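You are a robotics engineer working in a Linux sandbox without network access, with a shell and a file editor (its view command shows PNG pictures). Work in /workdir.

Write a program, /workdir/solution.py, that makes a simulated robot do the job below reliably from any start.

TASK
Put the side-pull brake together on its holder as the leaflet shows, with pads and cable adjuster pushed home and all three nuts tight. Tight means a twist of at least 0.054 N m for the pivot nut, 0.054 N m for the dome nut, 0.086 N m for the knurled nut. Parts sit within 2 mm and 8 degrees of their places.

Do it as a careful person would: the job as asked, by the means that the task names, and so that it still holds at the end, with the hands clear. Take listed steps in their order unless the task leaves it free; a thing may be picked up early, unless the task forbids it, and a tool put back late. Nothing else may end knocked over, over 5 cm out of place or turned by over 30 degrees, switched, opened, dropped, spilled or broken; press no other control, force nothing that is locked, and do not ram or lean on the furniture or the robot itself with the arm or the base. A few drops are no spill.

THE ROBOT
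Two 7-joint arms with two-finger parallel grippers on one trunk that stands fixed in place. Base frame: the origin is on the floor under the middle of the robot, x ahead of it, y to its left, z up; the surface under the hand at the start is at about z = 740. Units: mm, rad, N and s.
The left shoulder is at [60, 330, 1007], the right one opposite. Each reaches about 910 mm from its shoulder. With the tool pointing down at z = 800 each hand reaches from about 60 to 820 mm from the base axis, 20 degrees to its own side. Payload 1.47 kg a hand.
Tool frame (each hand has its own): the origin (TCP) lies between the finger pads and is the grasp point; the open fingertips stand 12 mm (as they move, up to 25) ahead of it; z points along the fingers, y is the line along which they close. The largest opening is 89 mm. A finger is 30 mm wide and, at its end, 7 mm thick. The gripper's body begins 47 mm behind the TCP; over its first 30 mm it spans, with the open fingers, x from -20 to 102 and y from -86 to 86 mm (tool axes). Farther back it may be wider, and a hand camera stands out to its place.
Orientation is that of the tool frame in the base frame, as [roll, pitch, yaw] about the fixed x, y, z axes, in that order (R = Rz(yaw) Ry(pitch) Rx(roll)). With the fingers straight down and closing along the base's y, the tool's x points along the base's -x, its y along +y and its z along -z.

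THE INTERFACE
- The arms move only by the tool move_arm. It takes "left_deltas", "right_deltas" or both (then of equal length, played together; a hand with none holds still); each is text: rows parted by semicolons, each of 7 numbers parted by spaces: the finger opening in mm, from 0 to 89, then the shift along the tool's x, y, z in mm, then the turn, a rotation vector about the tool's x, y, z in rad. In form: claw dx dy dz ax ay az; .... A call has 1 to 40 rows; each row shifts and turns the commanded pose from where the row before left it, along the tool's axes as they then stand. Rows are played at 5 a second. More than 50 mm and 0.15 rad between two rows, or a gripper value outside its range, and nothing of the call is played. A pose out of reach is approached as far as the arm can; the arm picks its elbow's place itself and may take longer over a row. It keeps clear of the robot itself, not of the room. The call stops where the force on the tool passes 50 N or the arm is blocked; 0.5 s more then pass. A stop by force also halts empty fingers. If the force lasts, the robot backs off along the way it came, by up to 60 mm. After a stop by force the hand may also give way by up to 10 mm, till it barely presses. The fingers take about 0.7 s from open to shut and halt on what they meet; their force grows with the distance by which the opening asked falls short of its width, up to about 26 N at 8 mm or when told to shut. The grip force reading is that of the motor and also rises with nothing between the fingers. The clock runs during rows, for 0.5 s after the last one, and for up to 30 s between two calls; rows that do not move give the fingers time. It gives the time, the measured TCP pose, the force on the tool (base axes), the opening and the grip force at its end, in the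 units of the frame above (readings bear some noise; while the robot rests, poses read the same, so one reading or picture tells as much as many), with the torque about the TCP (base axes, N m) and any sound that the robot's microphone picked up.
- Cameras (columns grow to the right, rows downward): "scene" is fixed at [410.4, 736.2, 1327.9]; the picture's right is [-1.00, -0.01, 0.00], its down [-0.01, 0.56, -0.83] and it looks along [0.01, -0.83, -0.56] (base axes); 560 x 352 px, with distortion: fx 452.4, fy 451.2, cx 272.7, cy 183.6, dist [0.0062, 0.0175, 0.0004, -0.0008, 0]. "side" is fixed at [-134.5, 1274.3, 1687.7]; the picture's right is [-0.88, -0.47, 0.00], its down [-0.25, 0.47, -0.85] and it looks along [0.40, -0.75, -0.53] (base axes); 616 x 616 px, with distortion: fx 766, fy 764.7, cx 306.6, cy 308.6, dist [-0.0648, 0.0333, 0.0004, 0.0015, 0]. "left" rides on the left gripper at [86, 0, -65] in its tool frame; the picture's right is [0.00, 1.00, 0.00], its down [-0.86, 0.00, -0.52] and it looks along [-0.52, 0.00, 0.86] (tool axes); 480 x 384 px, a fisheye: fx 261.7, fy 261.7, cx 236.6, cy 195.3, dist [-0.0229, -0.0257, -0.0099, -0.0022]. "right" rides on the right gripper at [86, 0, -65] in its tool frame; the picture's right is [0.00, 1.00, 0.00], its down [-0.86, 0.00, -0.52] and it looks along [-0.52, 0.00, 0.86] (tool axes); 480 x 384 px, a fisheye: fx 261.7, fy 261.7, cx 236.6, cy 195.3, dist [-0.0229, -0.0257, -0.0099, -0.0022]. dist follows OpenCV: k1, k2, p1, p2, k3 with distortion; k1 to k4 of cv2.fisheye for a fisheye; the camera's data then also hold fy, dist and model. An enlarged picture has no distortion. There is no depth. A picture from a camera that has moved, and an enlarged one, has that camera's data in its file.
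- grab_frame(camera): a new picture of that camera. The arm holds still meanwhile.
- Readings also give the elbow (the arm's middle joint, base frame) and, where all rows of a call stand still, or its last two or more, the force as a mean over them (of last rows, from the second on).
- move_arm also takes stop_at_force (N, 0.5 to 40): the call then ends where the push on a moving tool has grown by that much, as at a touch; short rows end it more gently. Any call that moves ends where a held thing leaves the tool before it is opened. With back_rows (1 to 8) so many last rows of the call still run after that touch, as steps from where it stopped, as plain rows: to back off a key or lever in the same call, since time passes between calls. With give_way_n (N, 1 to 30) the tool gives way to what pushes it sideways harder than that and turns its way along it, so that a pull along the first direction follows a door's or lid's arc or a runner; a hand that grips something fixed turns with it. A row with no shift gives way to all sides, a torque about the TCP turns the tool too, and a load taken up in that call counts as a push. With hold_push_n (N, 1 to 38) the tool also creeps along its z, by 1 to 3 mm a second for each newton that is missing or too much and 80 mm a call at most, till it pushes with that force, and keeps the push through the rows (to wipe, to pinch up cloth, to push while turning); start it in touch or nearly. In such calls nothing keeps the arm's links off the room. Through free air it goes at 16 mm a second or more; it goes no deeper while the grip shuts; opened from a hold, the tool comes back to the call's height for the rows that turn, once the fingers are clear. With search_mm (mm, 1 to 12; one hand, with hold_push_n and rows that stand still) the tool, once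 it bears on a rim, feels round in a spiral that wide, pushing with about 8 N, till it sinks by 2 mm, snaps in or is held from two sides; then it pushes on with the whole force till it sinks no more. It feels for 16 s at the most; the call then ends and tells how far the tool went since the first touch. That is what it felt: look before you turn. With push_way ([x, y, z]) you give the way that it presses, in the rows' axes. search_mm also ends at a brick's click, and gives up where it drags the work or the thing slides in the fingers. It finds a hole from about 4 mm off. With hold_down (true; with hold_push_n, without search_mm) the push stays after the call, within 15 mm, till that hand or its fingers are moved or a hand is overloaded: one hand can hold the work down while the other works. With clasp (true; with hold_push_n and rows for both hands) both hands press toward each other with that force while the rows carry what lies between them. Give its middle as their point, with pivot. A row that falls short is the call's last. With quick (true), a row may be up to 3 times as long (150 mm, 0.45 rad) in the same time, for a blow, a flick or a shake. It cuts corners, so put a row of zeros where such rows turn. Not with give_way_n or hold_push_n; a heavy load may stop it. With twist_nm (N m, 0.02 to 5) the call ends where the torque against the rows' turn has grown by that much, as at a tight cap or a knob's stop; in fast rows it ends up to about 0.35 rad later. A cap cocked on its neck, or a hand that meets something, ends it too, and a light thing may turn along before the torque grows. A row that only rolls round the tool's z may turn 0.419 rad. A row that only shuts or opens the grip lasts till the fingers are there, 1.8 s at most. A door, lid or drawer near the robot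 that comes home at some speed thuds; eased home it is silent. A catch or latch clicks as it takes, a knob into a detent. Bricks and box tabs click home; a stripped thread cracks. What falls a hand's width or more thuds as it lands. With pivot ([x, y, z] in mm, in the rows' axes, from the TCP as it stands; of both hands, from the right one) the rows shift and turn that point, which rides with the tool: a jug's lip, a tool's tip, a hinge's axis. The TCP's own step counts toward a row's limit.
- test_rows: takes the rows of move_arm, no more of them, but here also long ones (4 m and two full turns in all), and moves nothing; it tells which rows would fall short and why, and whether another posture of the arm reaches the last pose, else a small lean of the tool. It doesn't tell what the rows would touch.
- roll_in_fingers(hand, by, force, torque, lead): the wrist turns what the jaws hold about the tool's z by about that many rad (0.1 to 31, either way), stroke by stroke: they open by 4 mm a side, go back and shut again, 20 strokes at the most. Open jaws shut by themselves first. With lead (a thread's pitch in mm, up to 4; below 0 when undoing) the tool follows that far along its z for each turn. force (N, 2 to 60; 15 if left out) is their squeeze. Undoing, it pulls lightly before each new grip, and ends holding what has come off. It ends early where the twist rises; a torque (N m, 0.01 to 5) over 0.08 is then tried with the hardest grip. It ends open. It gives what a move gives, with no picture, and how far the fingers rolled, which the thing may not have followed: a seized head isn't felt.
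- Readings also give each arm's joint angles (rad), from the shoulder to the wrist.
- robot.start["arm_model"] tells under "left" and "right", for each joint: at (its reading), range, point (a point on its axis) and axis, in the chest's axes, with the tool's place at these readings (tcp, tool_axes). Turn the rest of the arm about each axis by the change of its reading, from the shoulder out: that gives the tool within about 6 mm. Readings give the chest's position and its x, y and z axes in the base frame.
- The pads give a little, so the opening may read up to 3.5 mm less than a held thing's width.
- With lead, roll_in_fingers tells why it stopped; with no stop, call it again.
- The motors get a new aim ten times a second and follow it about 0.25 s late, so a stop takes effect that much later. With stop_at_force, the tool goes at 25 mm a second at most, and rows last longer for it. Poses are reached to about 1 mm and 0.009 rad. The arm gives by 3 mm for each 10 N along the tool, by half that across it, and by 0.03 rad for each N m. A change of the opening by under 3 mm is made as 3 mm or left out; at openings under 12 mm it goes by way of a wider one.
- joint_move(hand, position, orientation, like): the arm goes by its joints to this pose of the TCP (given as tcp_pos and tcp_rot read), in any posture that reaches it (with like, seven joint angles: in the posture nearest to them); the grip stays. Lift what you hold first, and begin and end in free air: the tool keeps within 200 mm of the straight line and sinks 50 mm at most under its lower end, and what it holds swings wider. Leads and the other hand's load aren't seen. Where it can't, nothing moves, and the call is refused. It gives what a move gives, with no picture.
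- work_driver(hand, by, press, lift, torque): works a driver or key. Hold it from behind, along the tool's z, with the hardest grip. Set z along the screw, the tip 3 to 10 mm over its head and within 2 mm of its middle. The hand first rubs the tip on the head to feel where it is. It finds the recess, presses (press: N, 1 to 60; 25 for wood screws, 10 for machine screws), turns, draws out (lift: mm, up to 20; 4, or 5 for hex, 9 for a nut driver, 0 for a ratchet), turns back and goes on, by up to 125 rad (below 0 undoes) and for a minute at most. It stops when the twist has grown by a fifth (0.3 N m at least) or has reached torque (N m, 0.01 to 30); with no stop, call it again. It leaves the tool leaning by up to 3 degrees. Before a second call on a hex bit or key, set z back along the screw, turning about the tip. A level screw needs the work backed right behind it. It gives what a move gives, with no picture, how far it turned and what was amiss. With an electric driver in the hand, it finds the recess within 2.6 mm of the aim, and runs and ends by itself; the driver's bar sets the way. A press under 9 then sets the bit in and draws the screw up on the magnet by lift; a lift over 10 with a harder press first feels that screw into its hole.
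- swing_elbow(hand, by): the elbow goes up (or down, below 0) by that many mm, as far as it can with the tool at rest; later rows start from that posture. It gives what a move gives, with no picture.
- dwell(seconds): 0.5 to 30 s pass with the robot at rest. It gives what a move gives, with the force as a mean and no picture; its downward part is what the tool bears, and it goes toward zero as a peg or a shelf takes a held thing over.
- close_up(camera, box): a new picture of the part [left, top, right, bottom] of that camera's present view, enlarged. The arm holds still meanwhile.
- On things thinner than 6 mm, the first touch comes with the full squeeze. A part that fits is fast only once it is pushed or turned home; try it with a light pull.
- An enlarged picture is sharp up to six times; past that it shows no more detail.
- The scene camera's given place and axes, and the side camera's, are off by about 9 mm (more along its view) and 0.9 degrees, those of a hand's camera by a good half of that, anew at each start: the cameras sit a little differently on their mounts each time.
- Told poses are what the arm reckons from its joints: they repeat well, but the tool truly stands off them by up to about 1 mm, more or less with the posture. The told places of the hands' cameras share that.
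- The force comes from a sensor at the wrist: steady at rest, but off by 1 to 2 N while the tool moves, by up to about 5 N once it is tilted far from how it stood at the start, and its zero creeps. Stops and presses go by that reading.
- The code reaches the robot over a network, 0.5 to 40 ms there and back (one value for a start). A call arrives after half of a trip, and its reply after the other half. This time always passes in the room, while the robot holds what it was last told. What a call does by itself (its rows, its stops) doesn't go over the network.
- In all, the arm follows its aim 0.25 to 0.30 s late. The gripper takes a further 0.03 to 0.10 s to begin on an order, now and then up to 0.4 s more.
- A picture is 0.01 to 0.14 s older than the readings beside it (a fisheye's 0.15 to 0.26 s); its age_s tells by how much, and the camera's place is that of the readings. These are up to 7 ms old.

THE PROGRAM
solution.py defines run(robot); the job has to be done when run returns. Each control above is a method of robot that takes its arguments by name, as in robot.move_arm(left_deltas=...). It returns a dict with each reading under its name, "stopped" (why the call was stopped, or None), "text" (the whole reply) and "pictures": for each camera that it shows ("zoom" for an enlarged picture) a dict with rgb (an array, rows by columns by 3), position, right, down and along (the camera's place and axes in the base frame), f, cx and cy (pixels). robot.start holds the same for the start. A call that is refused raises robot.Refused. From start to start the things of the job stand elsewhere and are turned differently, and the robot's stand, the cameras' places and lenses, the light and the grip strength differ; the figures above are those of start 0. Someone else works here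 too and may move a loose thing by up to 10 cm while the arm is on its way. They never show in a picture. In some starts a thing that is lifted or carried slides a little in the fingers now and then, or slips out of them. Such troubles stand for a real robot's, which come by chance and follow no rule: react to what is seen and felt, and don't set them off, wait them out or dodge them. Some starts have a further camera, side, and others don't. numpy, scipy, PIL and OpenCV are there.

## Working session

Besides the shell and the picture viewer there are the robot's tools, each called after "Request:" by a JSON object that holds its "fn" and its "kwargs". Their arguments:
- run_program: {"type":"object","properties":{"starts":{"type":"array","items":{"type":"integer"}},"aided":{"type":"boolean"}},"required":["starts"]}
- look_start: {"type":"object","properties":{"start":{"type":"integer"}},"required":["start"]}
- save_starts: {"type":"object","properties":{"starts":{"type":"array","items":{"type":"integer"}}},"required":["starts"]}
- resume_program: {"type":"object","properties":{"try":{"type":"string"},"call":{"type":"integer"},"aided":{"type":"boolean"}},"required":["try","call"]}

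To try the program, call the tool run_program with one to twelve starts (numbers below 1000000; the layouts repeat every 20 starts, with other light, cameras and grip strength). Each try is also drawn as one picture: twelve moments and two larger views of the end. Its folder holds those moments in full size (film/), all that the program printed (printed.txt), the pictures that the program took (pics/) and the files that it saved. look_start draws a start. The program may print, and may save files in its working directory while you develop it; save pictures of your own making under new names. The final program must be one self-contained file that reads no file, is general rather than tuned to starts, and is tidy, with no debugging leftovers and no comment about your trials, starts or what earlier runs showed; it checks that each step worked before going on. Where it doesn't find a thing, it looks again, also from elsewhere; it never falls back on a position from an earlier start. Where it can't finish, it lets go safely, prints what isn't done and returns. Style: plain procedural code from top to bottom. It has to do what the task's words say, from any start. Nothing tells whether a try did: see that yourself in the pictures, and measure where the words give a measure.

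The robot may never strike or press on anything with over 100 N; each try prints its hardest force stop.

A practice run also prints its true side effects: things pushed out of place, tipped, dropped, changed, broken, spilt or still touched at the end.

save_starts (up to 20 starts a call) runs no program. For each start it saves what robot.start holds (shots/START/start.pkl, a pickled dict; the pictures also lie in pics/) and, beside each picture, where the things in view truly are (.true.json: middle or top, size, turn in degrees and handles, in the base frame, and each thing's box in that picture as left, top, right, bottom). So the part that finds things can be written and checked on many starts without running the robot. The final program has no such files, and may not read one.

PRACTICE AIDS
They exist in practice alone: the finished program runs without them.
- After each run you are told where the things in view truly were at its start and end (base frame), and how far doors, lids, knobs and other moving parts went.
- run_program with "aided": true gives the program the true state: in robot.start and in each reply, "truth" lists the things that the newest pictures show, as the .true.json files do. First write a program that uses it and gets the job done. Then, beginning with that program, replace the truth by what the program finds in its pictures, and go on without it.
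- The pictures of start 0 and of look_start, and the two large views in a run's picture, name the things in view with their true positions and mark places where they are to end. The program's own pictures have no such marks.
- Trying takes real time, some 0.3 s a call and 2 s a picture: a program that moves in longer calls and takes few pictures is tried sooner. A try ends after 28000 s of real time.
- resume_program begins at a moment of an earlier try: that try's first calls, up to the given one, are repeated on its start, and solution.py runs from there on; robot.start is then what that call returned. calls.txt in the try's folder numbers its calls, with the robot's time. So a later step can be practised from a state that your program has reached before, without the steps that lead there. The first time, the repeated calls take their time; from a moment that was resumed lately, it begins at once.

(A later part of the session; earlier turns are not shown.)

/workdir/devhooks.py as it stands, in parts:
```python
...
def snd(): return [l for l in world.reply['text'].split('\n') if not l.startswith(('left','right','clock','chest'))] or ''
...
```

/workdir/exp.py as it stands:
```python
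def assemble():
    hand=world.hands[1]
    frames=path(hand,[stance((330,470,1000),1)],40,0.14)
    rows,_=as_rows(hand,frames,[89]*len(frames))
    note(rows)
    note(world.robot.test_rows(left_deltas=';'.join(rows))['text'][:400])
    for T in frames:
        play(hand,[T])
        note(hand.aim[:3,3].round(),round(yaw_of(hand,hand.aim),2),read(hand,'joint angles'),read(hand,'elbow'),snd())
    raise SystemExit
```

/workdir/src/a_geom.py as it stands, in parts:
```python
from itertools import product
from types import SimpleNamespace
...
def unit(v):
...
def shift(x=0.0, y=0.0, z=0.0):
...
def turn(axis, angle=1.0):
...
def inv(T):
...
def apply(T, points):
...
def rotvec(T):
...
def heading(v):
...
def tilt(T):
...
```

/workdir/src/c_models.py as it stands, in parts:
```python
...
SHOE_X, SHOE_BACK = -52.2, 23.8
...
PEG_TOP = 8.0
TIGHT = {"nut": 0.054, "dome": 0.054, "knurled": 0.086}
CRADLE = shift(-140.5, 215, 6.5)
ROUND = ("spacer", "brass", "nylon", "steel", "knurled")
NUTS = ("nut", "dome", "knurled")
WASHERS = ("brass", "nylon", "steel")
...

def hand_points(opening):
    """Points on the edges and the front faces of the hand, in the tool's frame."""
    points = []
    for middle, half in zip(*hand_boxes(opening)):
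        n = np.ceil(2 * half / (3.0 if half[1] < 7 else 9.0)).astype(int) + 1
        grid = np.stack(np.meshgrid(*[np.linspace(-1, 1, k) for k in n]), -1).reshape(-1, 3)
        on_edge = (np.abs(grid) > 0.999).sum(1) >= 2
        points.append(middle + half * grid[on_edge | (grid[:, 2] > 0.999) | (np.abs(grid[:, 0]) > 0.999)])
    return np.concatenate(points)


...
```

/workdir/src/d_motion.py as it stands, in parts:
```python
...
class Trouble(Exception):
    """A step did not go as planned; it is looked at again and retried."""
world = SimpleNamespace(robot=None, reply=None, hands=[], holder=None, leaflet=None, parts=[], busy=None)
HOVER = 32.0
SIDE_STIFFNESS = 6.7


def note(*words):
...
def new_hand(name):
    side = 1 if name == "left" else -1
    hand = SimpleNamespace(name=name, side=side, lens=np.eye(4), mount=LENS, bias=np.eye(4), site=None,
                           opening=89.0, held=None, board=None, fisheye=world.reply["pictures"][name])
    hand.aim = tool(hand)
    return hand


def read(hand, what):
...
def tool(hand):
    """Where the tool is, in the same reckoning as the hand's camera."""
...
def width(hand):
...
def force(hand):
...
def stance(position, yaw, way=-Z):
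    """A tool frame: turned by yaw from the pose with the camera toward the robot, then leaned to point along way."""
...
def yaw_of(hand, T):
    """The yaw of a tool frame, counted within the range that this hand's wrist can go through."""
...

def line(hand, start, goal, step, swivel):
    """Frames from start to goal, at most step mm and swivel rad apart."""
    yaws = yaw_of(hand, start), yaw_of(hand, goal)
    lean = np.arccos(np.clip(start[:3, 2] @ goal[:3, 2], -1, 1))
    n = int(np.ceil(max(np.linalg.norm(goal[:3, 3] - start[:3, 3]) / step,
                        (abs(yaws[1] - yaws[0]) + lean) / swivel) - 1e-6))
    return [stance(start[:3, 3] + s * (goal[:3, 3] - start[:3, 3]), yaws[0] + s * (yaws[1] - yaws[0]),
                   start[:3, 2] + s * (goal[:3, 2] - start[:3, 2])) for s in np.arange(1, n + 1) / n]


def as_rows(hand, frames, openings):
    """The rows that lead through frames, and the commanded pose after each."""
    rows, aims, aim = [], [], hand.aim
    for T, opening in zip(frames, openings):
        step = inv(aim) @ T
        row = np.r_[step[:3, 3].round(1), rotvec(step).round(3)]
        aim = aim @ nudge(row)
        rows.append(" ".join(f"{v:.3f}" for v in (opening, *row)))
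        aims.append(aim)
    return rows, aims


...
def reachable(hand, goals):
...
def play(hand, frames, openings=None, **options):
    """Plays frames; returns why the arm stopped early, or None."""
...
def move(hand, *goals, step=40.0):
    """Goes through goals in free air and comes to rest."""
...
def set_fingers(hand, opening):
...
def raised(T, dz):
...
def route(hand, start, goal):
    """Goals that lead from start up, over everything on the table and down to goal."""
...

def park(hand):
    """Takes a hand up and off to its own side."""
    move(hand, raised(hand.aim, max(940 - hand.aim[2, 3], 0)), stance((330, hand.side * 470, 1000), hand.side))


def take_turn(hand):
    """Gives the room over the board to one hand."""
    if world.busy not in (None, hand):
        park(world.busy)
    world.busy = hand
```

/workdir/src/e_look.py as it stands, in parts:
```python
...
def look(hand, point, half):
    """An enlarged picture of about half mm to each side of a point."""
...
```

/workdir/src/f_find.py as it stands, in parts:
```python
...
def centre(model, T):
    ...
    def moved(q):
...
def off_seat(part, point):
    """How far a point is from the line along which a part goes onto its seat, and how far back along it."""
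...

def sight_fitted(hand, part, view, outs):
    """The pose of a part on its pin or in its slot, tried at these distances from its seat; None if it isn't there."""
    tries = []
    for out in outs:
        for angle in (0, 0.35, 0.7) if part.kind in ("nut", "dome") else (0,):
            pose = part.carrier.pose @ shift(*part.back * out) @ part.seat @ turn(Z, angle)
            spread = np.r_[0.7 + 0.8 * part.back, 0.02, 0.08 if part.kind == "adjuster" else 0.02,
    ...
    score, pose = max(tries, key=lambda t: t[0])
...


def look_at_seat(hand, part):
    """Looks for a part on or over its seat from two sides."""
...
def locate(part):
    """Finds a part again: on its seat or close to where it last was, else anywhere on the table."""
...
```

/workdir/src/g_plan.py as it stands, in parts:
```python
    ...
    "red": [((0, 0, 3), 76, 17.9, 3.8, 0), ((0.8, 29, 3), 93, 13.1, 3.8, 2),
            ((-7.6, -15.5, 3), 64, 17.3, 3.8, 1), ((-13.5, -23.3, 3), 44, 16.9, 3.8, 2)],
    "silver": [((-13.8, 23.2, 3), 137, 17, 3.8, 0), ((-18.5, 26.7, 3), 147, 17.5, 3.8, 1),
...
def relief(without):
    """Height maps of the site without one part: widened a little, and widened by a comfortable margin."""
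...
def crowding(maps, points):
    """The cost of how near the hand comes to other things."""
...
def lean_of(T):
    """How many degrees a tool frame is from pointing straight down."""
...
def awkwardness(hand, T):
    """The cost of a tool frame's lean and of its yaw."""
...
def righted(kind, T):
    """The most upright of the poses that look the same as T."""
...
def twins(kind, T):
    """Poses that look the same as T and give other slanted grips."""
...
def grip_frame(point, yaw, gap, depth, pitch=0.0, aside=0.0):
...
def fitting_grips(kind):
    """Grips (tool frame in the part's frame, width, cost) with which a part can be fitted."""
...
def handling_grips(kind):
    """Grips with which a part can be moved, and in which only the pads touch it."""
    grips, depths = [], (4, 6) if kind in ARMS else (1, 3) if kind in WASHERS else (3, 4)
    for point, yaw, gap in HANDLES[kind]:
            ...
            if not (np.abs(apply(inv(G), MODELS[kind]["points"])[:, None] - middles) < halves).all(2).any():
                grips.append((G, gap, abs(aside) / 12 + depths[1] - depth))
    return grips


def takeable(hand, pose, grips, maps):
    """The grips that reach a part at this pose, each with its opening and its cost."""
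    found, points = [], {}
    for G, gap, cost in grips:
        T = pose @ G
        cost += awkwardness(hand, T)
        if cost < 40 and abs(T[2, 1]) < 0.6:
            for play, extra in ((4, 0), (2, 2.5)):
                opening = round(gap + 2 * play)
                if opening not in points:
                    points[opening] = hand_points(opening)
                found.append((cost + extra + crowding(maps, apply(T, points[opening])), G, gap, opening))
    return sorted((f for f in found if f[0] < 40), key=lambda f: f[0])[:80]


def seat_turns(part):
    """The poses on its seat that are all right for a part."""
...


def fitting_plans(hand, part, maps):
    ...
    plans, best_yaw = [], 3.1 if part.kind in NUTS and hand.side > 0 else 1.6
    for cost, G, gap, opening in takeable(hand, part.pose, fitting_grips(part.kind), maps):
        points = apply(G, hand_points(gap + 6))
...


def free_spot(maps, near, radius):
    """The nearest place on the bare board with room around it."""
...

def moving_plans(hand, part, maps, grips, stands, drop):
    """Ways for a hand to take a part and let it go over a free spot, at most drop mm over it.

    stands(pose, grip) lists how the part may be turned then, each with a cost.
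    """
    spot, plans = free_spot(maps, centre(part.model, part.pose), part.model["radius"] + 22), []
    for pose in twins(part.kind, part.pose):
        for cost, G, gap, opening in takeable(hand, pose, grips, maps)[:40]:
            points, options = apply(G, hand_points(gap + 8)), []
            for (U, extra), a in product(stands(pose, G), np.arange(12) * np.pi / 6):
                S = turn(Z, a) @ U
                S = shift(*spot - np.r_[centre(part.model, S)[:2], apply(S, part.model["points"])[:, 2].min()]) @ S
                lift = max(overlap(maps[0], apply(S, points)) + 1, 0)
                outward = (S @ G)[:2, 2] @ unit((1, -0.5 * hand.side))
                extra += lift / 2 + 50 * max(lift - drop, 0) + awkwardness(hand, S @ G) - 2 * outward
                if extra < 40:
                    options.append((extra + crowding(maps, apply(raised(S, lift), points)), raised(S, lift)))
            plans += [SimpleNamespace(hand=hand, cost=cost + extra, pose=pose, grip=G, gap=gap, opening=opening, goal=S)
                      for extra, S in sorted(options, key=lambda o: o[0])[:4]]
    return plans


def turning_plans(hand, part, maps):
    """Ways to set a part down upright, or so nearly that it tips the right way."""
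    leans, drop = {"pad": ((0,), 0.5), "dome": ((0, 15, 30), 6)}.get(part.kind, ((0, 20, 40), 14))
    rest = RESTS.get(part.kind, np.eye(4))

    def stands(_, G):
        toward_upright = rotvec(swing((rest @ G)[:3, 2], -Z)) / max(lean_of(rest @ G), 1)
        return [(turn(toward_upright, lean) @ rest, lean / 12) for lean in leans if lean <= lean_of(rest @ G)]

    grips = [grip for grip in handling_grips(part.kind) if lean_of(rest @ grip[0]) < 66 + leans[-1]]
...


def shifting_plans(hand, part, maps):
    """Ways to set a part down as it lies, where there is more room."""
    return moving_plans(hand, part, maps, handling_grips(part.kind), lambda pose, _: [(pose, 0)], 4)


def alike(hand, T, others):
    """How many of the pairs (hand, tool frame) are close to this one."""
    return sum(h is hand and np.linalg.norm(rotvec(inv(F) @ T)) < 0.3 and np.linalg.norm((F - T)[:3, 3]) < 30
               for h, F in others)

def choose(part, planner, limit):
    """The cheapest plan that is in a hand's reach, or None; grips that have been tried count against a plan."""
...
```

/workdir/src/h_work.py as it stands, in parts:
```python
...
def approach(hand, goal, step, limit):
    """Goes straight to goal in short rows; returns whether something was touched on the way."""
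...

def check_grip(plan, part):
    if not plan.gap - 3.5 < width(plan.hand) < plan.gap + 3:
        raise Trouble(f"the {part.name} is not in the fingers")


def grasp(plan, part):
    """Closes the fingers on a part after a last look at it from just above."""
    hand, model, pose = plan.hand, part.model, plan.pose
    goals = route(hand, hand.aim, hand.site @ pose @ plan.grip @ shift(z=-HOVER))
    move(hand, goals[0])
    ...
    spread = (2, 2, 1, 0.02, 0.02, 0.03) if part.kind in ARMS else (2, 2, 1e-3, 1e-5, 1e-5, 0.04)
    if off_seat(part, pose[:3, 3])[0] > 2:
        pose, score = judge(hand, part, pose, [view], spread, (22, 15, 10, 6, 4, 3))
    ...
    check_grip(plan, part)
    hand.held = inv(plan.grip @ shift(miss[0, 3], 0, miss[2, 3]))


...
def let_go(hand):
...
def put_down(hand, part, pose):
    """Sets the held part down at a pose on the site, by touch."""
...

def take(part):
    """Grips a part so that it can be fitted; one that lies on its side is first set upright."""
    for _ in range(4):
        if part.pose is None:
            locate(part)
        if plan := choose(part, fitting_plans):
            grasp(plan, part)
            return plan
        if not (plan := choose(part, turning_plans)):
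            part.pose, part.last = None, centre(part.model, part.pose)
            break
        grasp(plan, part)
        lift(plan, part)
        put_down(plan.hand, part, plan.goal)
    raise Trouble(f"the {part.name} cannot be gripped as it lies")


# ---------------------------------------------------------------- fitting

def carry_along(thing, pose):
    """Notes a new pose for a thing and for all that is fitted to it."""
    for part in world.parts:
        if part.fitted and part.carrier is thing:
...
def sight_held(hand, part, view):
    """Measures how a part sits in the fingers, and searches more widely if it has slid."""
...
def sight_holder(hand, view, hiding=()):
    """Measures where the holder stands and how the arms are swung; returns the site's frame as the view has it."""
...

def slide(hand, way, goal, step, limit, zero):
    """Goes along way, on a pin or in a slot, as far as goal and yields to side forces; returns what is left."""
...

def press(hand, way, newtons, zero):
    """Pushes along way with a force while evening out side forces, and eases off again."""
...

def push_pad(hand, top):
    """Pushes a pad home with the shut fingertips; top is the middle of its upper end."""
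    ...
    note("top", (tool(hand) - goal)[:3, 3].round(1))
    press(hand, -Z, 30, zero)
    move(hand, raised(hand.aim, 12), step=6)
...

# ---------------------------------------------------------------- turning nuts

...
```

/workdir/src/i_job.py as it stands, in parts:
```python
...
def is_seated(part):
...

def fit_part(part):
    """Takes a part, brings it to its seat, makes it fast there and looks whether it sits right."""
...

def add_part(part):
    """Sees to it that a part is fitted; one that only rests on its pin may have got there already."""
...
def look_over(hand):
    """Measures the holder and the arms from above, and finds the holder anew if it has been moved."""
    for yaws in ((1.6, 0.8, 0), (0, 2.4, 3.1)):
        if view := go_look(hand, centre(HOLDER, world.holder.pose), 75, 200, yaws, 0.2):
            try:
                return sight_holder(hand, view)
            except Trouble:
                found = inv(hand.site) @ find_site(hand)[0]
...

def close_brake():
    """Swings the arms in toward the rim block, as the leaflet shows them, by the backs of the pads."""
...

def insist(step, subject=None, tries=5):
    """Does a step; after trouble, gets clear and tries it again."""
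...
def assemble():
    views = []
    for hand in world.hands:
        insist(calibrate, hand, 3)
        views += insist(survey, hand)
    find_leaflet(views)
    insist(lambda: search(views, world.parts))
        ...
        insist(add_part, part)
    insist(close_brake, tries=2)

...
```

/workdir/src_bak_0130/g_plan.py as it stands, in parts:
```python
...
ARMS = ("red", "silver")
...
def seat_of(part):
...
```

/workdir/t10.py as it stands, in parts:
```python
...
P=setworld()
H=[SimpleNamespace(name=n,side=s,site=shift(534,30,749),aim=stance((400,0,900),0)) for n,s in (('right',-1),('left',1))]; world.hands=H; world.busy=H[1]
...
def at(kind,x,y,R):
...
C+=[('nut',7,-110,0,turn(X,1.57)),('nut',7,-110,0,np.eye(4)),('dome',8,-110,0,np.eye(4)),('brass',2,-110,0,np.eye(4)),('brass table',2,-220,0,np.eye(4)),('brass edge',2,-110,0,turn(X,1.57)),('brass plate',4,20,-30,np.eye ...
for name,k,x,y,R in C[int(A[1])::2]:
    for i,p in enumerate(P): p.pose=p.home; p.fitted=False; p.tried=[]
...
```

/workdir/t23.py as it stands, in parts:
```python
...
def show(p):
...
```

```bash
cd /workdir && python3 - <<'E'
p='src/g_plan.py'; s=open(p).read()
s=s.replace('''((-7.6, -15.5, 3), 64, 17.3, 3.8, 1), ((-13.5, -23.3, 3), 44, 16.9, 3.8, 2)],''','''((-7.6, -15.5, 3), 64, 17.3, 3.8, 1), ((-13.5, -23.3, 3), 44, 16.9, 3.8, 1.5),
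            ((-18.5, -26.7, 3), 33, 17.5, 3.8, 2.5)],''')
s=s.replace('(1, 3) if kind in WASHERS else (3, 4)','(1, 3) if kind in WASHERS else (2, 4)')
s=s.replace('abs(aside) / 12 + depths[1] - depth))','abs(aside) / 12 + 2 * (depth == depths[0])))')
old=s[s.index('def takeable('):s.index('def seat_turns(')]
new='''def takeable(hand, pose, grips, maps):
    """The grips that reach a part at this pose, each with its cost and its opening, cheapest first."""
    found = []
    for G, gap, cost in grips:
        T = pose @ G
        cost += awkwardness(hand, T)
        if cost < 40 and abs(T[2, 1]) < 0.6:
            extra, opening = min((extra + crowding(maps, apply(T, hand_points(opening))), opening)
                                 for opening, extra in ((round(gap + 8), 0), (round(gap + 4), 2.5)))
            found.append((cost + extra, G, gap, opening))
    return sorted((f for f in found if f[0] < 40), key=lambda f: f[0])


'''
s=s.replace(old,new)
s=s.replace('fitting_grips(part.kind), maps):','fitting_grips(part.kind), maps)[:60]:')
old=s[s.index('def moving_plans('):s.index('def turning_plans(')]
new='''def moving_plans(hand, part, maps, grips, stands, drop):
    """Ways for a hand to take a part and let it go on a free spot, or at most drop mm over it.

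    stands(pose, grip) lists how the part may be turned then, each with a cost.
    """
    ways, plans = [], []
    for pose in twins(part.kind, part.pose):
        for cost, G, gap, opening in takeable(hand, pose, grips, maps):
            for U, extra in stands(pose, G):
                U = shift(*-np.r_[centre(part.model, U)[:2], apply(U, part.model["points"])[:, 2].min()]) @ U
                lift = max(1 - apply(U @ G, hand_points(gap + 8))[:, 2].min(), 0)
                extra += lift / 2 + 50 * max(lift - drop, 0)
                ways.append(SimpleNamespace(hand=hand, cost=cost + extra, pose=pose, grip=G, gap=gap, opening=opening,
                                            goal=raised(U, lift)))
    spot = free_spot(maps, centre(part.model, part.pose), part.model["radius"] + 22)
    for way in sorted(ways, key=lambda w: w.cost + (lean_of(w.goal @ w.grip) / 25) ** 2)[:40]:
        for angle in np.arange(12) * np.pi / 6:
            goal = shift(*spot) @ turn(Z, angle) @ way.goal
            T = goal @ way.grip
            outward = T[:2, 2] @ unit((1, -0.5 * hand.side))
            cost = way.cost + awkwardness(hand, T) + crowding(maps, apply(T, hand_points(way.gap + 8))) - 2 * outward
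            plans.append(SimpleNamespace(**dict(vars(way), cost=cost, goal=goal)))
    return plans


'''
s=s.replace(old,new)
s=s.replace('''for lean in leans if lean <= lean_of(rest @ G)]''','''for lean in leans
                if 0 <= lean_of(rest @ G) - lean < 66]''')
open(p,'w').write(s)
p='src/c_models.py'; s=open(p).read()
s=s.replace('def hand_points(opening):','@lru_cache\ndef hand_points(opening):'); open(p,'w').write(s)
p='src/a_geom.py'; s=open(p).read()
s=s.replace('from itertools import product','from functools import lru_cache\nfrom itertools import product'); open(p,'w').write(s)
E
(python3 t10.py 0 > m0.txt & python3 t10.py 1 > m1.txt; wait); sort m0.txt m1.txt
```

```text
adj : adj t0 T7 r o8 g18,-0,6 gap13 leans 45,45 end t0 drop0 1s
adj up : adj t90 T6 l o8 g10,-0,8 gap13 leans 0,50 end t40 drop0 1s
brass : bra t0 F4 l o8 g0,0,0
brass edge : bra t90 T7 l o8 g-3,0,14 gap16.6 leans 0,50 end t40 drop0 1s
brass plate : nyl t0 F7 l o8 g5,-3,0
brass table : bra t0 F4 l o8 g0,0,0
dome : dom t0 F0 l o8 g0,0,1
dome : dom t103 S1 l o8 g-0,-4,4 gap11.6 leans 2,2 end t103 drop0 3s
dome : dom t103 S4 r o8 g-0,-2,-10 gap11.6 leans 13,13 end t103 drop0 5s
dome : dom t103 T14 l o8 g0,7,-8 gap11.6 leans 58,15 end t30 drop6 1s
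dome : dom t90 S4 r o8 g0,1,-10 gap11.6 leans 15,15 end t90 drop0 3s
dome : dom t90 T11 l o8 g0,9,-7 gap11.6 leans 60,0 end t30 drop0 2s
dome : dom t90 T9 l o8 g-0,-4,15 gap11.6 leans 0,60 end t30 drop1 2s
dome plate : dome NONE
kn : knu t90 T17 l o4 g-1,0,17 gap16 leans 15,65 end t40 drop0 1s
nut : nut t0 F1 l o8 g0,0,1
nut : nut t90 T16 l o8 g0,1,15 gap11.6 leans 15,65 end t40 drop0 2s
pad : pad t90 T6 l o8 g3,0,23 gap11.5 leans 30,60 end t0 drop0 1s
pad : pad t90 T6 l o8 g3,0,23 gap11.5 leans 30,60 end t0 drop0 1s
pad : pad t90 T9 l o8 g-0,-9,22 gap13 leans 60,30 end t0 drop0 1s
pad : pad t90 T9 l o8 g-3,0,20 gap11.5 leans 30,60 end t0 drop0 1s
pad : pad t90 T9 l o8 g-3,0,20 gap11.5 leans 30,60 end t0 drop0 1s
pad : pad t90 T9 l o8 g0,9,22 gap13 leans 60,30 end t0 drop0 1s
pad plate : pad t90 T8 r o8 g0,9,22 gap13 leans 60,30 end t0 drop0 1s
red : red t16 F10 r o8 g-13,-23,-1
red : red t16 F10 r o8 g-13,-23,-1
red : red t16 F4 r o8 g-18,-27,-1
red : red t162 T12 r o8 g-41,-22,-17 gap8.5 leans 44,64 end t56 drop0 1s
red : red t162 T13 r o8 g-41,-22,-17 gap8.5 leans 44,64 end t56 drop0 1s
red : red t162 T13 r o8 g-44,-22,-15 gap8.5 leans 59,49 end t56 drop0 2s
sil : sil t175 S-0 r o8 g-52,22,-3 gap8.5 leans 5,5 end t175 drop0 3s
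sil : sil t175 S1 r o8 g-44,22,-3 gap8.5 leans 5,5 end t175 drop0 2s
sil : sil t175 T17 r o8 g-41,22,-17 gap8.5 leans 58,60 end t61 drop5 1s
sil : sil t23 F3 r o8 g-14,23,-1
sil : sil t23 F5 r o8 g-14,23,-1
sil : sil t23 T1 r o8 g-56,26,-6 gap17 leans 16,16 end t23 drop0 2s
spring : spr t0 F1 l o8 g1,0,0
```

```bash
cd /workdir && sed -i "s/for t,pl,lim in (.*/for t,pl,lim in (('F',fitting_plans,14),('T',turning_plans,40),('FF',fitting_plans,40),('S',shifting_plans,40)):/" t23.py && (python3 t10.py 0 > m0.txt & python3 t10.py 1 > m1.txt; wait); sort m0.txt m1.txt | grep -E "^(dome|sil)"
```

```text
dome : dom t0 F0 l o8 g0,0,1
dome : dom t103 S1 l o8 g-0,-4,4 gap11.6 leans 2,2 end t103 drop0 5s
dome : dom t103 S4 r o8 g-0,-2,-10 gap11.6 leans 13,13 end t103 drop0 5s
dome : dom t103 T14 l o8 g0,7,-8 gap11.6 leans 58,15 end t30 drop6 3s
dome : dom t90 S4 r o8 g0,1,-10 gap11.6 leans 15,15 end t90 drop0 3s
dome : dom t90 T11 l o8 g0,9,-7 gap11.6 leans 60,0 end t30 drop0 3s
dome : dom t90 T9 l o8 g-0,-4,15 gap11.6 leans 0,60 end t30 drop1 2s
dome plate : dome NONE
sil : sil t175 S-0 r o8 g-52,22,-3 gap8.5 leans 5,5 end t175 drop0 3s
sil : sil t175 S1 r o8 g-44,22,-3 gap8.5 leans 5,5 end t175 drop0 3s
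sil : sil t175 T17 r o8 g-41,22,-17 gap8.5 leans 58,60 end t61 drop5 1s
sil : sil t23 F3 r o8 g-14,23,-1
sil : sil t23 F5 r o8 g-14,23,-1
sil : sil t23 T1 r o8 g-56,26,-6 gap17 leans 16,16 end t23 drop0 2s
```

```bash
cd /workdir && python3 - <<'E'
p='src/g_plan.py'; s=open(p).read()
old=s[s.index('def shifting_plans('):s.index('def alike(')]
new='''def shifting_plans(hand, part, maps):
    """Ways to set a part down as it lies where there is more room, its top or its shoe toward the robot."""
    plans = moving_plans(hand, part, maps, handling_grips(part.kind), lambda pose, _: [(pose, 0)], 4)
    for plan in plans:
        plan.cost += 4 + 4 * (-plan.goal[0, 0] if part.kind in ARMS else plan.goal[0, 2])
    return plans


'''
s=s.replace(old,new); open(p,'w').write(s)
E
cat > t26.py <<'E'
src=open('t10.py').read(); exec(src[:src.index('for name,k,x,y,R in C[')])
for name,k,x,y,R in [c for c in C if c[0] in ('dome','sil','dome plate')]:
    for i,p in enumerate(P): p.pose=p.home; p.fitted=False; p.tried=[]
    for p in P[:k]: p.pose=seat_of(p); p.fitted=True
    p=P[k]; p.pose=righted(p.kind,at(p.kind,x,y,R))
    if tilt(p.pose)<1: continue
    if name=='dome plate': print(p.pose, [round(t[0],1) for t in takeable(H[0],p.pose,handling_grips('dome'),relief(p))[:5]])
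    plan=choose(p,shifting_plans,40)
    if plan: p.pose=plan.goal; print(name,centre(p.model,p.pose),show(p),flush=True)
E
python3 t26.py
```

```text
sil [-109.   -122.     16.37] sil t175 T14 r o8 g-41,26,-5 gap17 leans 58,60 end t61 drop0 1s
dome [-110.     -0.      5.03] dom t90 T9 l o8 g-0,-4,15 gap11.6 leans 0,60 end t30 drop1 3s
dome [-110.      0.      4.82] dom t103 T14 l o8 g0,7,-8 gap11.6 leans 58,15 end t30 drop6 2s
sil [-109.   -122.     16.37] sil t175 T14 r o8 g-41,26,-5 gap17 leans 58,60 end t61 drop0 1s
dome [-110.      0.      5.08] dom t90 T8 l o8 g-0,-4,15 gap11.6 leans 0,60 end t30 drop1 3s
dome [-110.     -0.      4.88] dom t103 T14 l o8 g0,7,-8 gap11.6 leans 58,15 end t30 drop6 2s
sil [-109.   -122.     16.37] sil t175 T14 r o8 g-41,26,-5 gap17 leans 58,60 end t61 drop0 1s
dome [-110.      0.      5.08] dom t90 T9 l o8 g-0,-4,15 gap11.6 leans 0,60 end t30 drop1 3s
dome [-110.     -0.      4.88] dom t103 T14 l o8 g0,7,-8 gap11.6 leans 58,15 end t30 drop6 2s
[[  1.     0.     0.    20.  ]
 [  0.     0.    -1.   -24.5 ]
 [  0.     1.     0.    23.02]
 [  0.     0.     0.     1.  ]] []
```

```bash
cd /workdir && python3 - <<'E'
p='src/d_motion.py'; s=open(p).read()
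old=s[s.index('def line('):s.index('def as_rows(')]
new='''def line(hand, start, goal, step, swivel):
    """Frames from start to goal, at most step mm and swivel rad apart."""
    yaws = yaw_of(hand, start), yaw_of(hand, goal)
    lean = np.arccos(np.clip(start[:3, 2] @ goal[:3, 2], -1, 1))
    least = max(np.linalg.norm((goal - start)[:3, 3]) / step, (abs(yaws[1] - yaws[0]) + lean) / swivel)
    for n in count(int(np.ceil(least - 1e-4))):
        frames = [stance(start[:3, 3] + s * (goal - start)[:3, 3], yaws[0] + s * (yaws[1] - yaws[0]),
                         start[:3, 2] + s * (goal - start)[:3, 2]) for s in np.arange(1, n + 1) / n]
        if all(np.linalg.norm(rotvec(inv(a) @ b)) < swivel + 0.004 for a, b in zip([start] + frames, frames)):
            return frames


'''
s=s.replace(old,new)
old=s[s.index('def park('):s.index('def take_turn(')]
new='''def parking(hand):
    return stance((330, hand.side * 470, 1000), hand.side)


def park(hand):
    """Takes a hand up and off to its own side."""
    move(hand, raised(hand.aim, max(940 - hand.aim[2, 3], 0)), parking(hand))


def unwind(hand):
    """Parks an arm whose wrist is wound the other way round in the posture that leaves it free to turn."""
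    if read(hand, "joint angles")[6] < 0:
        return
    goal = parking(hand)
    try:
        world.reply = world.robot.joint_move(
            hand=hand.name, position=goal[:3, 3].tolist(), like=[0.1, -0.6, -0.5, 2.4, -0.3, 1.35, -2.2],
            orientation=Rotation.from_matrix(goal[:3, :3]).as_euler("xyz").tolist())
    except world.robot.Refused as refusal:
        raise Trouble(f"the {hand.name} wrist cannot be unwound: {refusal}")
    hand.aim = tool(hand)
    note("unwound", hand.name, read(hand, "joint angles"), snd())


'''
s=s.replace(old,new)
s=s.replace('HOVER = 32.0\nSIDE_STIFFNESS = 6.7\n','HOVER = 32.0\nSTIFFNESS = np.array([6.7, 6.7, 2.5])  # N/mm, with the tool pointing down\n')
s=s.replace('opening=89.0, held=None, board=None,','opening=89.0, held=None, source=None, board=None,\n                          ')
open(p,'w').write(s)
p='src/a_geom.py'; s=open(p).read()
s=s.replace('from itertools import product','from itertools import count, product'); open(p,'w').write(s)

p='src/h_work.py'; s=open(p).read()
s=s.replace('''def check_grip(plan, part):
    if not plan.gap - 3.5 < width(plan.hand) < plan.gap + 3:
        raise Trouble(f"the {part.name} is not in the fingers")
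''','''def check_grip(plan, part):
    """Makes sure, after giving the fingers time, that they stand as far apart as the part is wide."""
    least = min(plan.gap - 3.5, 8) if part.kind in ARMS else plan.gap - 3.5
    for _ in range(2):
        if least < width(plan.hand) < plan.gap + 3:
            return
        set_fingers(plan.hand, 0)
    raise Trouble(f"the {part.name} is not in the fingers")
''')
s=s.replace('''    hand.held = inv(plan.grip @ shift(miss[0, 3], 0, miss[2, 3]))
''','''    hand.held, hand.source = inv(plan.grip @ shift(miss[0, 3], 0, miss[2, 3])), pose
''')
old=s[s.index('def take('):s.index('# ---------------------------------------------------------------- fitting')]
new='''def take(part):
    """Grips a part so that it can be fitted; one that lies on its side or is hemmed in is first set down anew."""
    choices = [(fitting_plans, 40), (turning_plans, 40), (shifting_plans, 40)]
    for attempt in range(4):
        if part.pose is None:
            locate(part)
        if on_its_way(part, part.pose):
            planners = choices[:1]
        else:
            planners = choices if attempt else [(fitting_plans, 14), (turning_plans, 20), (shifting_plans, 15)] + choices
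        if not (plan := next(filter(None, (choose(part, *planner) for planner in planners)), None)):
            part.pose, part.last = None, centre(part.model, part.pose)
            break
        grasp(plan, part)
        if plan.fits:
            return plan
        lift(plan, part)
        put_down(plan.hand, part, plan.goal)
    raise Trouble(f"the {part.name} cannot be gripped as it lies")


'''
s=s.replace(old,new)
s=s.replace('if off_seat(part, pose[:3, 3])[0] > 2:','if not on_its_way(part, pose):')
old=s[s.index('def slide('):s.index('def press(')]
new='''def advance(hand, way, goal, step, limit):
    """Goes along way as far as goal or till something is felt; returns what is left."""
    approach(hand, shift(*way * (way @ (goal - hand.aim)[:3, 3])) @ hand.aim, step, limit)
    note("advance", round(way @ (goal - tool(hand))[:3, 3], 2), force(hand))
    return way @ (goal - tool(hand))[:3, 3]


def feel_on(hand, way, goal, zero):
    """Feels round for the pin or the slot and pushes on along way once it is found; returns what is left to goal."""
    play(hand, [hand.aim], hold_push_n=5, search_mm=3, push_way=(way @ hand.aim[:3, :3]).round(3).tolist())
    hand.aim = shift(*(zero - force(hand)) / STIFFNESS) @ tool(hand)
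    note("feel", round(way @ (goal - tool(hand))[:3, 3], 2), (force(hand) - zero).round(1), snd())
    return way @ (goal - tool(hand))[:3, 3]


def guide_in(plan, part):
    """Brings a held part to the mouth of its seat and a little way in.

    Returns the way in, the tool's frame once the part is seated, and the force reading in free air.
    """
    hand, back = plan.hand, part.back
    rest, site = inv(part.carrier.pose) @ plan.goal, hand.site
    outside = part.travel - back @ (rest - part.seat)[:3, 3]
    depth = min(FREE_ENTRY.get(part.kind, 6.5), outside)

    def tool_at(out):
        return site @ part.carrier.pose @ shift(*back * (outside + out)) @ rest @ inv(hand.held)

    move(hand, *route(hand, hand.aim, raised(tool_at(9), 2)))
    for _ in range(3):
        check_grip(plan, part)
        mouth = (tool_at(0) @ hand.held)[:3, 3]
        view = look(hand, mouth + Z * (6 if part.kind == "pad" else -6), 70 if part.kind in ARMS else 45)
        sight_held(hand, part, view)
        site = sight_holder(hand, view, [(part.model, inv(hand.mount) @ hand.held)])
        way = -(site @ part.carrier.pose)[:3, :3] @ back
        move(hand, aim_off(part) @ tool_at(3.5), step=5)
        zero, goal = force(hand), tool_at(-depth - 0.5)
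        note("above", (inv(tool_at(0)) @ tool(hand))[:3, 3].round(2))
        left = advance(hand, way, goal, 0.8, 3)
        if left > 2 or part.kind == "dome":
            left = feel_on(hand, way, goal, zero)
        note("entry", (inv(tool_at(0)) @ tool(hand))[:3, 3].round(2), force(hand))
        if left < 2 and (left > -2 or part.kind not in NUTS):
            return way, tool_at(-outside), zero
        approach(hand, shift(*-way * (depth + 8 - left)) @ hand.aim, 2, 8)
    raise Trouble(f"the {part.name} does not go in")


def slide_home(hand, way, seated, zero):
    """Slides a part that has entered on to its seat."""
    left = way @ (seated - tool(hand))[:3, 3]
    if left > 5:
        advance(hand, way, shift(*-way * 3) @ seated, 2, 6)
    if left > 0.5 and advance(hand, way, seated, 0.8, 3) > 2.5:
        feel_on(hand, way, seated, zero)


'''
s=s.replace(old,new)
old=s[s.index('def press('):s.index('def push_pad(')]
new='''def press_down(hand, newtons, zero):
    """Pushes down with a force while evening out side forces, and eases off again."""
    trail = [hand.aim]
    for _ in range(14):
        push = force(hand) - zero
        if push[2] >= newtons:
            break
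        deeper = min((newtons + 1.5 - push[2]) / STIFFNESS[2], 4 if push[2] > 2 else 2)
        play(hand, [shift(*0.7 * push[:2] / STIFFNESS[:2], -deeper) @ hand.aim] * 2)
        note("  press", (force(hand) - zero).round(1), (inv(hand.site) @ tool(hand))[:3, 3].round(1), snd())
        trail.append(hand.aim)
    play(hand, trail[-1:] * 2 + trail[::-1] + trail[:1])


'''
s=s.replace(old,new)
s=s.replace('press(hand, -Z, 30, zero)','press_down(hand, 30, zero)')
old=s[s.index('# ---------------------------------------------------------------- turning nuts'):]
new='''def pinch(hand, grips, openings):
    """Lowers the open fingers in the handiest of some tool frames, and takes them through openings there."""
    goal = min(grips, key=lambda T: awkwardness(hand, T))
    hand.opening = openings[0]
    move(hand, *route(hand, hand.aim, raised(goal, 16)))
    if not approach(hand, goal, 1.5, 3):
        for opening in (*openings[1:], openings[0]):
            set_fingers(hand, opening)
            note("  pinch", opening, width(hand), (inv(goal) @ tool(hand))[:3, 3].round(1), force(hand))
    move(hand, raised(hand.aim, 30), step=10)


# ---------------------------------------------------------------- turning nuts

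def twist(hand):
    return read(hand, "moment")[2]


def wrist_range(hand):
    """The least and the greatest yaw to which the hand can turn where it stands."""
    here, now = hand.aim[:3, 3], yaw_of(hand, hand.aim)
    low, high = (next((yaw for yaw in np.linspace(far, now, 7) if reachable(hand, [stance(here, yaw + spare)])), now)
                 for far, spare in zip(sorted((0.1 * hand.side, 4.6 * hand.side)), (-0.2, 0.15)))
    note("range", round(low, 1), round(high, 1))
    if high - low < 1.4:
        raise Trouble("the wrist has no room to turn")
    return low, high


def past_adjuster(hand, low, high):
    """The widest part of a range of yaws in which the adjuster's shank stays between the fingers' corners."""
    middles = heading((hand.site @ world.holder.pose)[:, 0]) + np.pi * np.arange(-2, 3)
    return max(((max(low, m - 0.6), min(high, m + 0.6)) for m in middles), key=lambda s: round(s[1] - s[0], 1))


def stroke(hand, start, axis, yaw_end, drop, step, limit):
    """Turns the gripped nut clockwise about a point of its axis, following its thread by at most drop mm.

    Returns whether the turn was cut short.
    """
    span = yaw_of(hand, start) - yaw_end
    angles = [0, *np.arange(0.14, span - 0.02, step), span] if span > 0.02 else [0]
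    frames = [shift(*axis - Z * min(a / (2 * np.pi), drop)) @ turn(Z, -a) @ shift(*-axis) @ start for a in angles]
    return bool(play(hand, frames, twist_nm=limit))


def wrench(hand, yaw_end, enough, rest):
    """Turns on in small steps till two readings of the twist are enough or it dies away; returns the lesser."""
    at, yaw, twists = hand.aim[:3, 3], yaw_of(hand, hand.aim), [0, twist(hand) - rest]
    while len(twists) < (16 if max(twists) > 0.04 else 7) and sorted(twists)[-2] < enough:
        if twists[-1] < enough:
            yaw -= 0.05
        if yaw < yaw_end:
            break
        play(hand, [stance(at, yaw)] * 2)
        twists.append(twist(hand) - rest)
    note("  wrench", np.round(twists[1:], 2), round(enough, 3), width(hand))
    return sorted(twists)[-2]


def screw_down(plan, part, seated, zero):
    """Turns a nut that sits on its thread, stroke by stroke, till it is tight."""
    hand, wanted, knurled = plan.hand, TIGHT[part.kind], part.kind == "knurled"
    loose, period, margin = (plan.gap + 4, 0.05, 0.02) if knurled else (plan.gap + 6, np.pi / 3, 0.06)
    start, axis = hand.aim, np.r_[(hand.aim @ hand.held)[:2, 3], hand.aim[2, 3]]
    whole, rests, turned = wrist_range(hand), [twist(hand)], 0.0
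    hand.held, part.last = None, centre(part.model, seat_of(part))

    def above():
        return max(axis[2] - seated[2, 3] + 0.2, 0)

    def yaws():
        return past_adjuster(hand, *whole) if knurled and above() < 4.8 else whole

    while turned < 2 * np.pi * (part.travel + 2):
        low, rest = yaws()[0], np.median(rests[-5:])
        pace = (0.4, 0.12) if knurled else (0.4, 0.1) if above() > 1.8 else (0.14, 0.06)
        cut_short = stroke(hand, start, axis, low, above(), *pace)
        note("stroke", cut_short, round(turned, 1), round(above(), 1), (force(hand) - zero).round(1), round(twist(hand) - rest, 2), width(hand), snd() and snd()[0][:70])
        if cut_short or twist(hand) - rest > 0.04:
            most = wrench(hand, low - 0.11, wanted + margin, rest)
            if most >= wanted + margin:
                note("TIGHT", part.name, round(most, 2), "turns", round((turned + yaw_of(hand, start) - yaw_of(hand, hand.aim)) / 6.283, 2), round(above(), 1))
                return
            margin *= 0.7 if most > wanted else 1
        yaw = yaw_of(hand, hand.aim)
        made = max(yaw_of(hand, start) - yaw, 0)
        turned += max(made, 0.5)
        axis[2] -= min(made / (2 * np.pi), above())
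        back = np.floor((yaws()[1] - yaw) / period) * period
        frames = [stance(axis, yaw + s * back) for s in (*np.linspace(0, 1, int(abs(back) / 0.38) + 2)[1:], 1, 1, 1)]
        play(hand, [hand.aim] + frames, [loose] * len(frames) + [0])
        check_grip(plan, part)
        rests.append(twist(hand))
        axis[:2] += 0.5 * ((force(hand) - zero) / STIFFNESS)[:2]
        start = stance(axis, yaw + back)
    raise Trouble(f"the {part.name} does not come tight")
'''
s=s.replace(old,new)
open(p,'w').write(s)

p='src/c_models.py'; s=open(p).read()
s=s.replace('TIGHT = {"nut": 0.054, "dome": 0.054, "knurled": 0.086}\n','TIGHT = {"nut": 0.054, "dome": 0.054, "knurled": 0.086}\nFREE_ENTRY = {"nut": 3.8, "dome": 0.7, "knurled": 3.4}  # how far a nut slips on before its thread takes\n')
open(p,'w').write(s)

p='src/f_find.py'; s=open(p).read()
s=s.replace('''def sight_fitted(''','''def on_its_way(part, pose):
    """Whether a part at this pose is already on its pin or in its slot."""
    aside, out = off_seat(part, pose[:3, 3])
    return aside < 2.5 and -3 < out < part.travel


def sight_fitted(''')
open(p,'w').write(s)

p='src/g_plan.py'; s=open(p).read()
s=s.replace('''opening=opening,
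                                     goal=S))''','''opening=opening,
                                     goal=S, fits=True))''')
s=s.replace('goal=raised(U, lift)))','goal=raised(U, lift), fits=False))')
open(p,'w').write(s)

p='src/i_job.py'; s=open(p).read()
old=s[s.index('def fit_part('):s.index('def add_part(')]
new='''def aim_off(part):
    return np.eye(4)


def fit_part(part):
    """Takes a part, brings it to its seat, makes it fast there and looks whether it sits right."""
    plan = take(part)
    hand = plan.hand
    if on_its_way(part, plan.pose):
        way, zero = -(hand.site @ part.carrier.pose)[:3, :3] @ part.back, force(hand)
        seated = shift(*way * off_seat(part, plan.pose[:3, 3])[1]) @ hand.aim
    else:
        lift(plan, part)
        way, seated, zero = guide_in(plan, part)
    if part.kind in NUTS:
        screw_down(plan, part, seated, zero)
    else:
        slide_home(hand, way, seated, zero)
    part.last, held = centre(part.model, seat_of(part)), hand.held
    let_go(hand)
    if part.kind == "pad":
        push_pad(hand, apply(seated @ held, 2 * part.model["middle"]))
    elif part.kind == "adjuster":
        # Head and barrel are squeezed together, beside the shank, so that the loose holder takes no push.
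        arm = look_over(hand)[0] @ part.carrier.pose
        pinch(hand, [arm @ grip_frame((36.5, 75.9, 2.8), yaw, 25, 4) for yaw in (90, 270)], (38, 0, 0))
    view = look(hand, apply(hand.site, part.last), part.model["radius"] + 20)
    part.pose = sight_fitted(hand, part, view, [0])
    if not is_seated(part):
        look_over(hand)
        part.pose = look_at_seat(hand, part)
    if not is_seated(part):
        raise Trouble(f"the {part.name} is not on its seat")


'''
s=s.replace(old,new)
s=s.replace('''    """Measures the holder and the arms from above, and finds the holder anew if it has been moved."""''','''    """Measures the holder and the arms from above, and finds the holder anew if it has been moved.

    Returns the site's frame as the view has it, and the view.
    """''')
s=s.replace('return sight_holder(hand, view)\n','return sight_holder(hand, view), view\n')
old=s[s.index('def close_brake('):s.index('def insist(')]
new='''def finish():
    """Sees to it that the adjuster is still home and that the arms are swung in by the rim block."""
    arms = [p for p in world.parts if p.kind in ARMS]
    adjuster = next(p for p in world.parts if p.kind == "adjuster")
    for _ in range(5):
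        hand = world.busy
        site, view = look_over(hand)
        pose = sight_fitted(hand, adjuster, view, (0, 2, 4, 7))
        swings = [abs(apply(inv(world.holder.pose) @ arm.pose, (SHOE_X, 0, 0))[1]) for arm in arms]
        note("brake", np.round(swings, 2))
        if pose is None or off_seat(adjuster, pose[:3, 3])[1] > 1.1:
            adjuster.pose, adjuster.fitted = pose, False
            insist(add_part, adjuster)
        elif max(swings) > 0.9:
            holder = site @ world.holder.pose
            pinch(hand, [holder @ grip_frame((SHOE_X, 0, 58), yaw, 47, 3) for yaw in (0, 180)], (60, 54, 50.5, 47))
        else:
            return
    raise Trouble("the adjuster or the arms do not stay in their places")


def get_clear(part):
    """After trouble: puts back what the hand still holds, unless it is caught, and takes the hand out of the way."""
    hand = world.busy
    if hand.held is not None:
        pose = inv(hand.site) @ tool(hand) @ hand.held
        part.pose, part.last = None, centre(part.model, pose)
        if width(hand) > 4 and not on_its_way(part, pose):
            put_down(hand, part, hand.source)
    if hand.opening == 0:
        let_go(hand)
    elif hand.aim[2, 3] < 860:
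        move(hand, hand.aim @ shift(z=-HOVER), step=10)


'''
s=s.replace(old,new)
s=s.replace('''    views = []
    for hand in world.hands:
        insist(calibrate''','''    views = []
    for hand in world.hands:
        unwind(hand)
    for hand in world.hands:
        insist(calibrate''')
s=s.replace('insist(close_brake, tries=2)','insist(finish, tries=2)')
open(p,'w').write(s)
E
sed -i '/^def experiment/d' devhooks.py; : > exp.py; grep -n "SIDE_STIFF\|holds_fast\|clear_span" src/*.py; sed -n '/^def insist/,$p' src/i_job.py
```

```text
def insist(step, subject=None, tries=5):
    """Does a step; after trouble, gets clear and tries it again."""
    for left in reversed(range(tries)):
        try:
            return step(subject) if subject else step()
        except Trouble as trouble:
            note("TROUBLE", trouble)
            for _ in range(3):
                try:
                    get_clear(subject)
                    if step is add_part:
                        look_over(world.busy)
                    break
                except Trouble as again:
                    note("TROUBLE while getting clear", again)
            if not left:
                raise


def assemble():
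    views = []
    for hand in world.hands:
        unwind(hand)
    for hand in world.hands:
        insist(calibrate, hand, 3)
        views += insist(survey, hand)
    find_leaflet(views)
    insist(lambda: search(views, world.parts))
    for part in world.parts:
        insist(add_part, part)
    insist(finish, tries=2)


def run(robot):
    world.robot, world.reply = robot, robot.start
    world.holder = SimpleNamespace(name="holder", kind="holder", model=HOLDER, carrier=None, pose=np.eye(4), fitted=True)
    world.parts = list_parts()
    world.hands = [new_hand("right"), new_hand("left")]
    world.busy = world.hands[1]
    try:
        assemble()
    except Trouble as trouble:
        print(f"Not finished: {trouble}. Not fitted:", ", ".join(p.name for p in world.parts if not p.fitted) or "none")
    try:
        insist(park, world.busy, 3)
    except Trouble as trouble:
        print(f"The hand is not clear of the work: {trouble}.")
```

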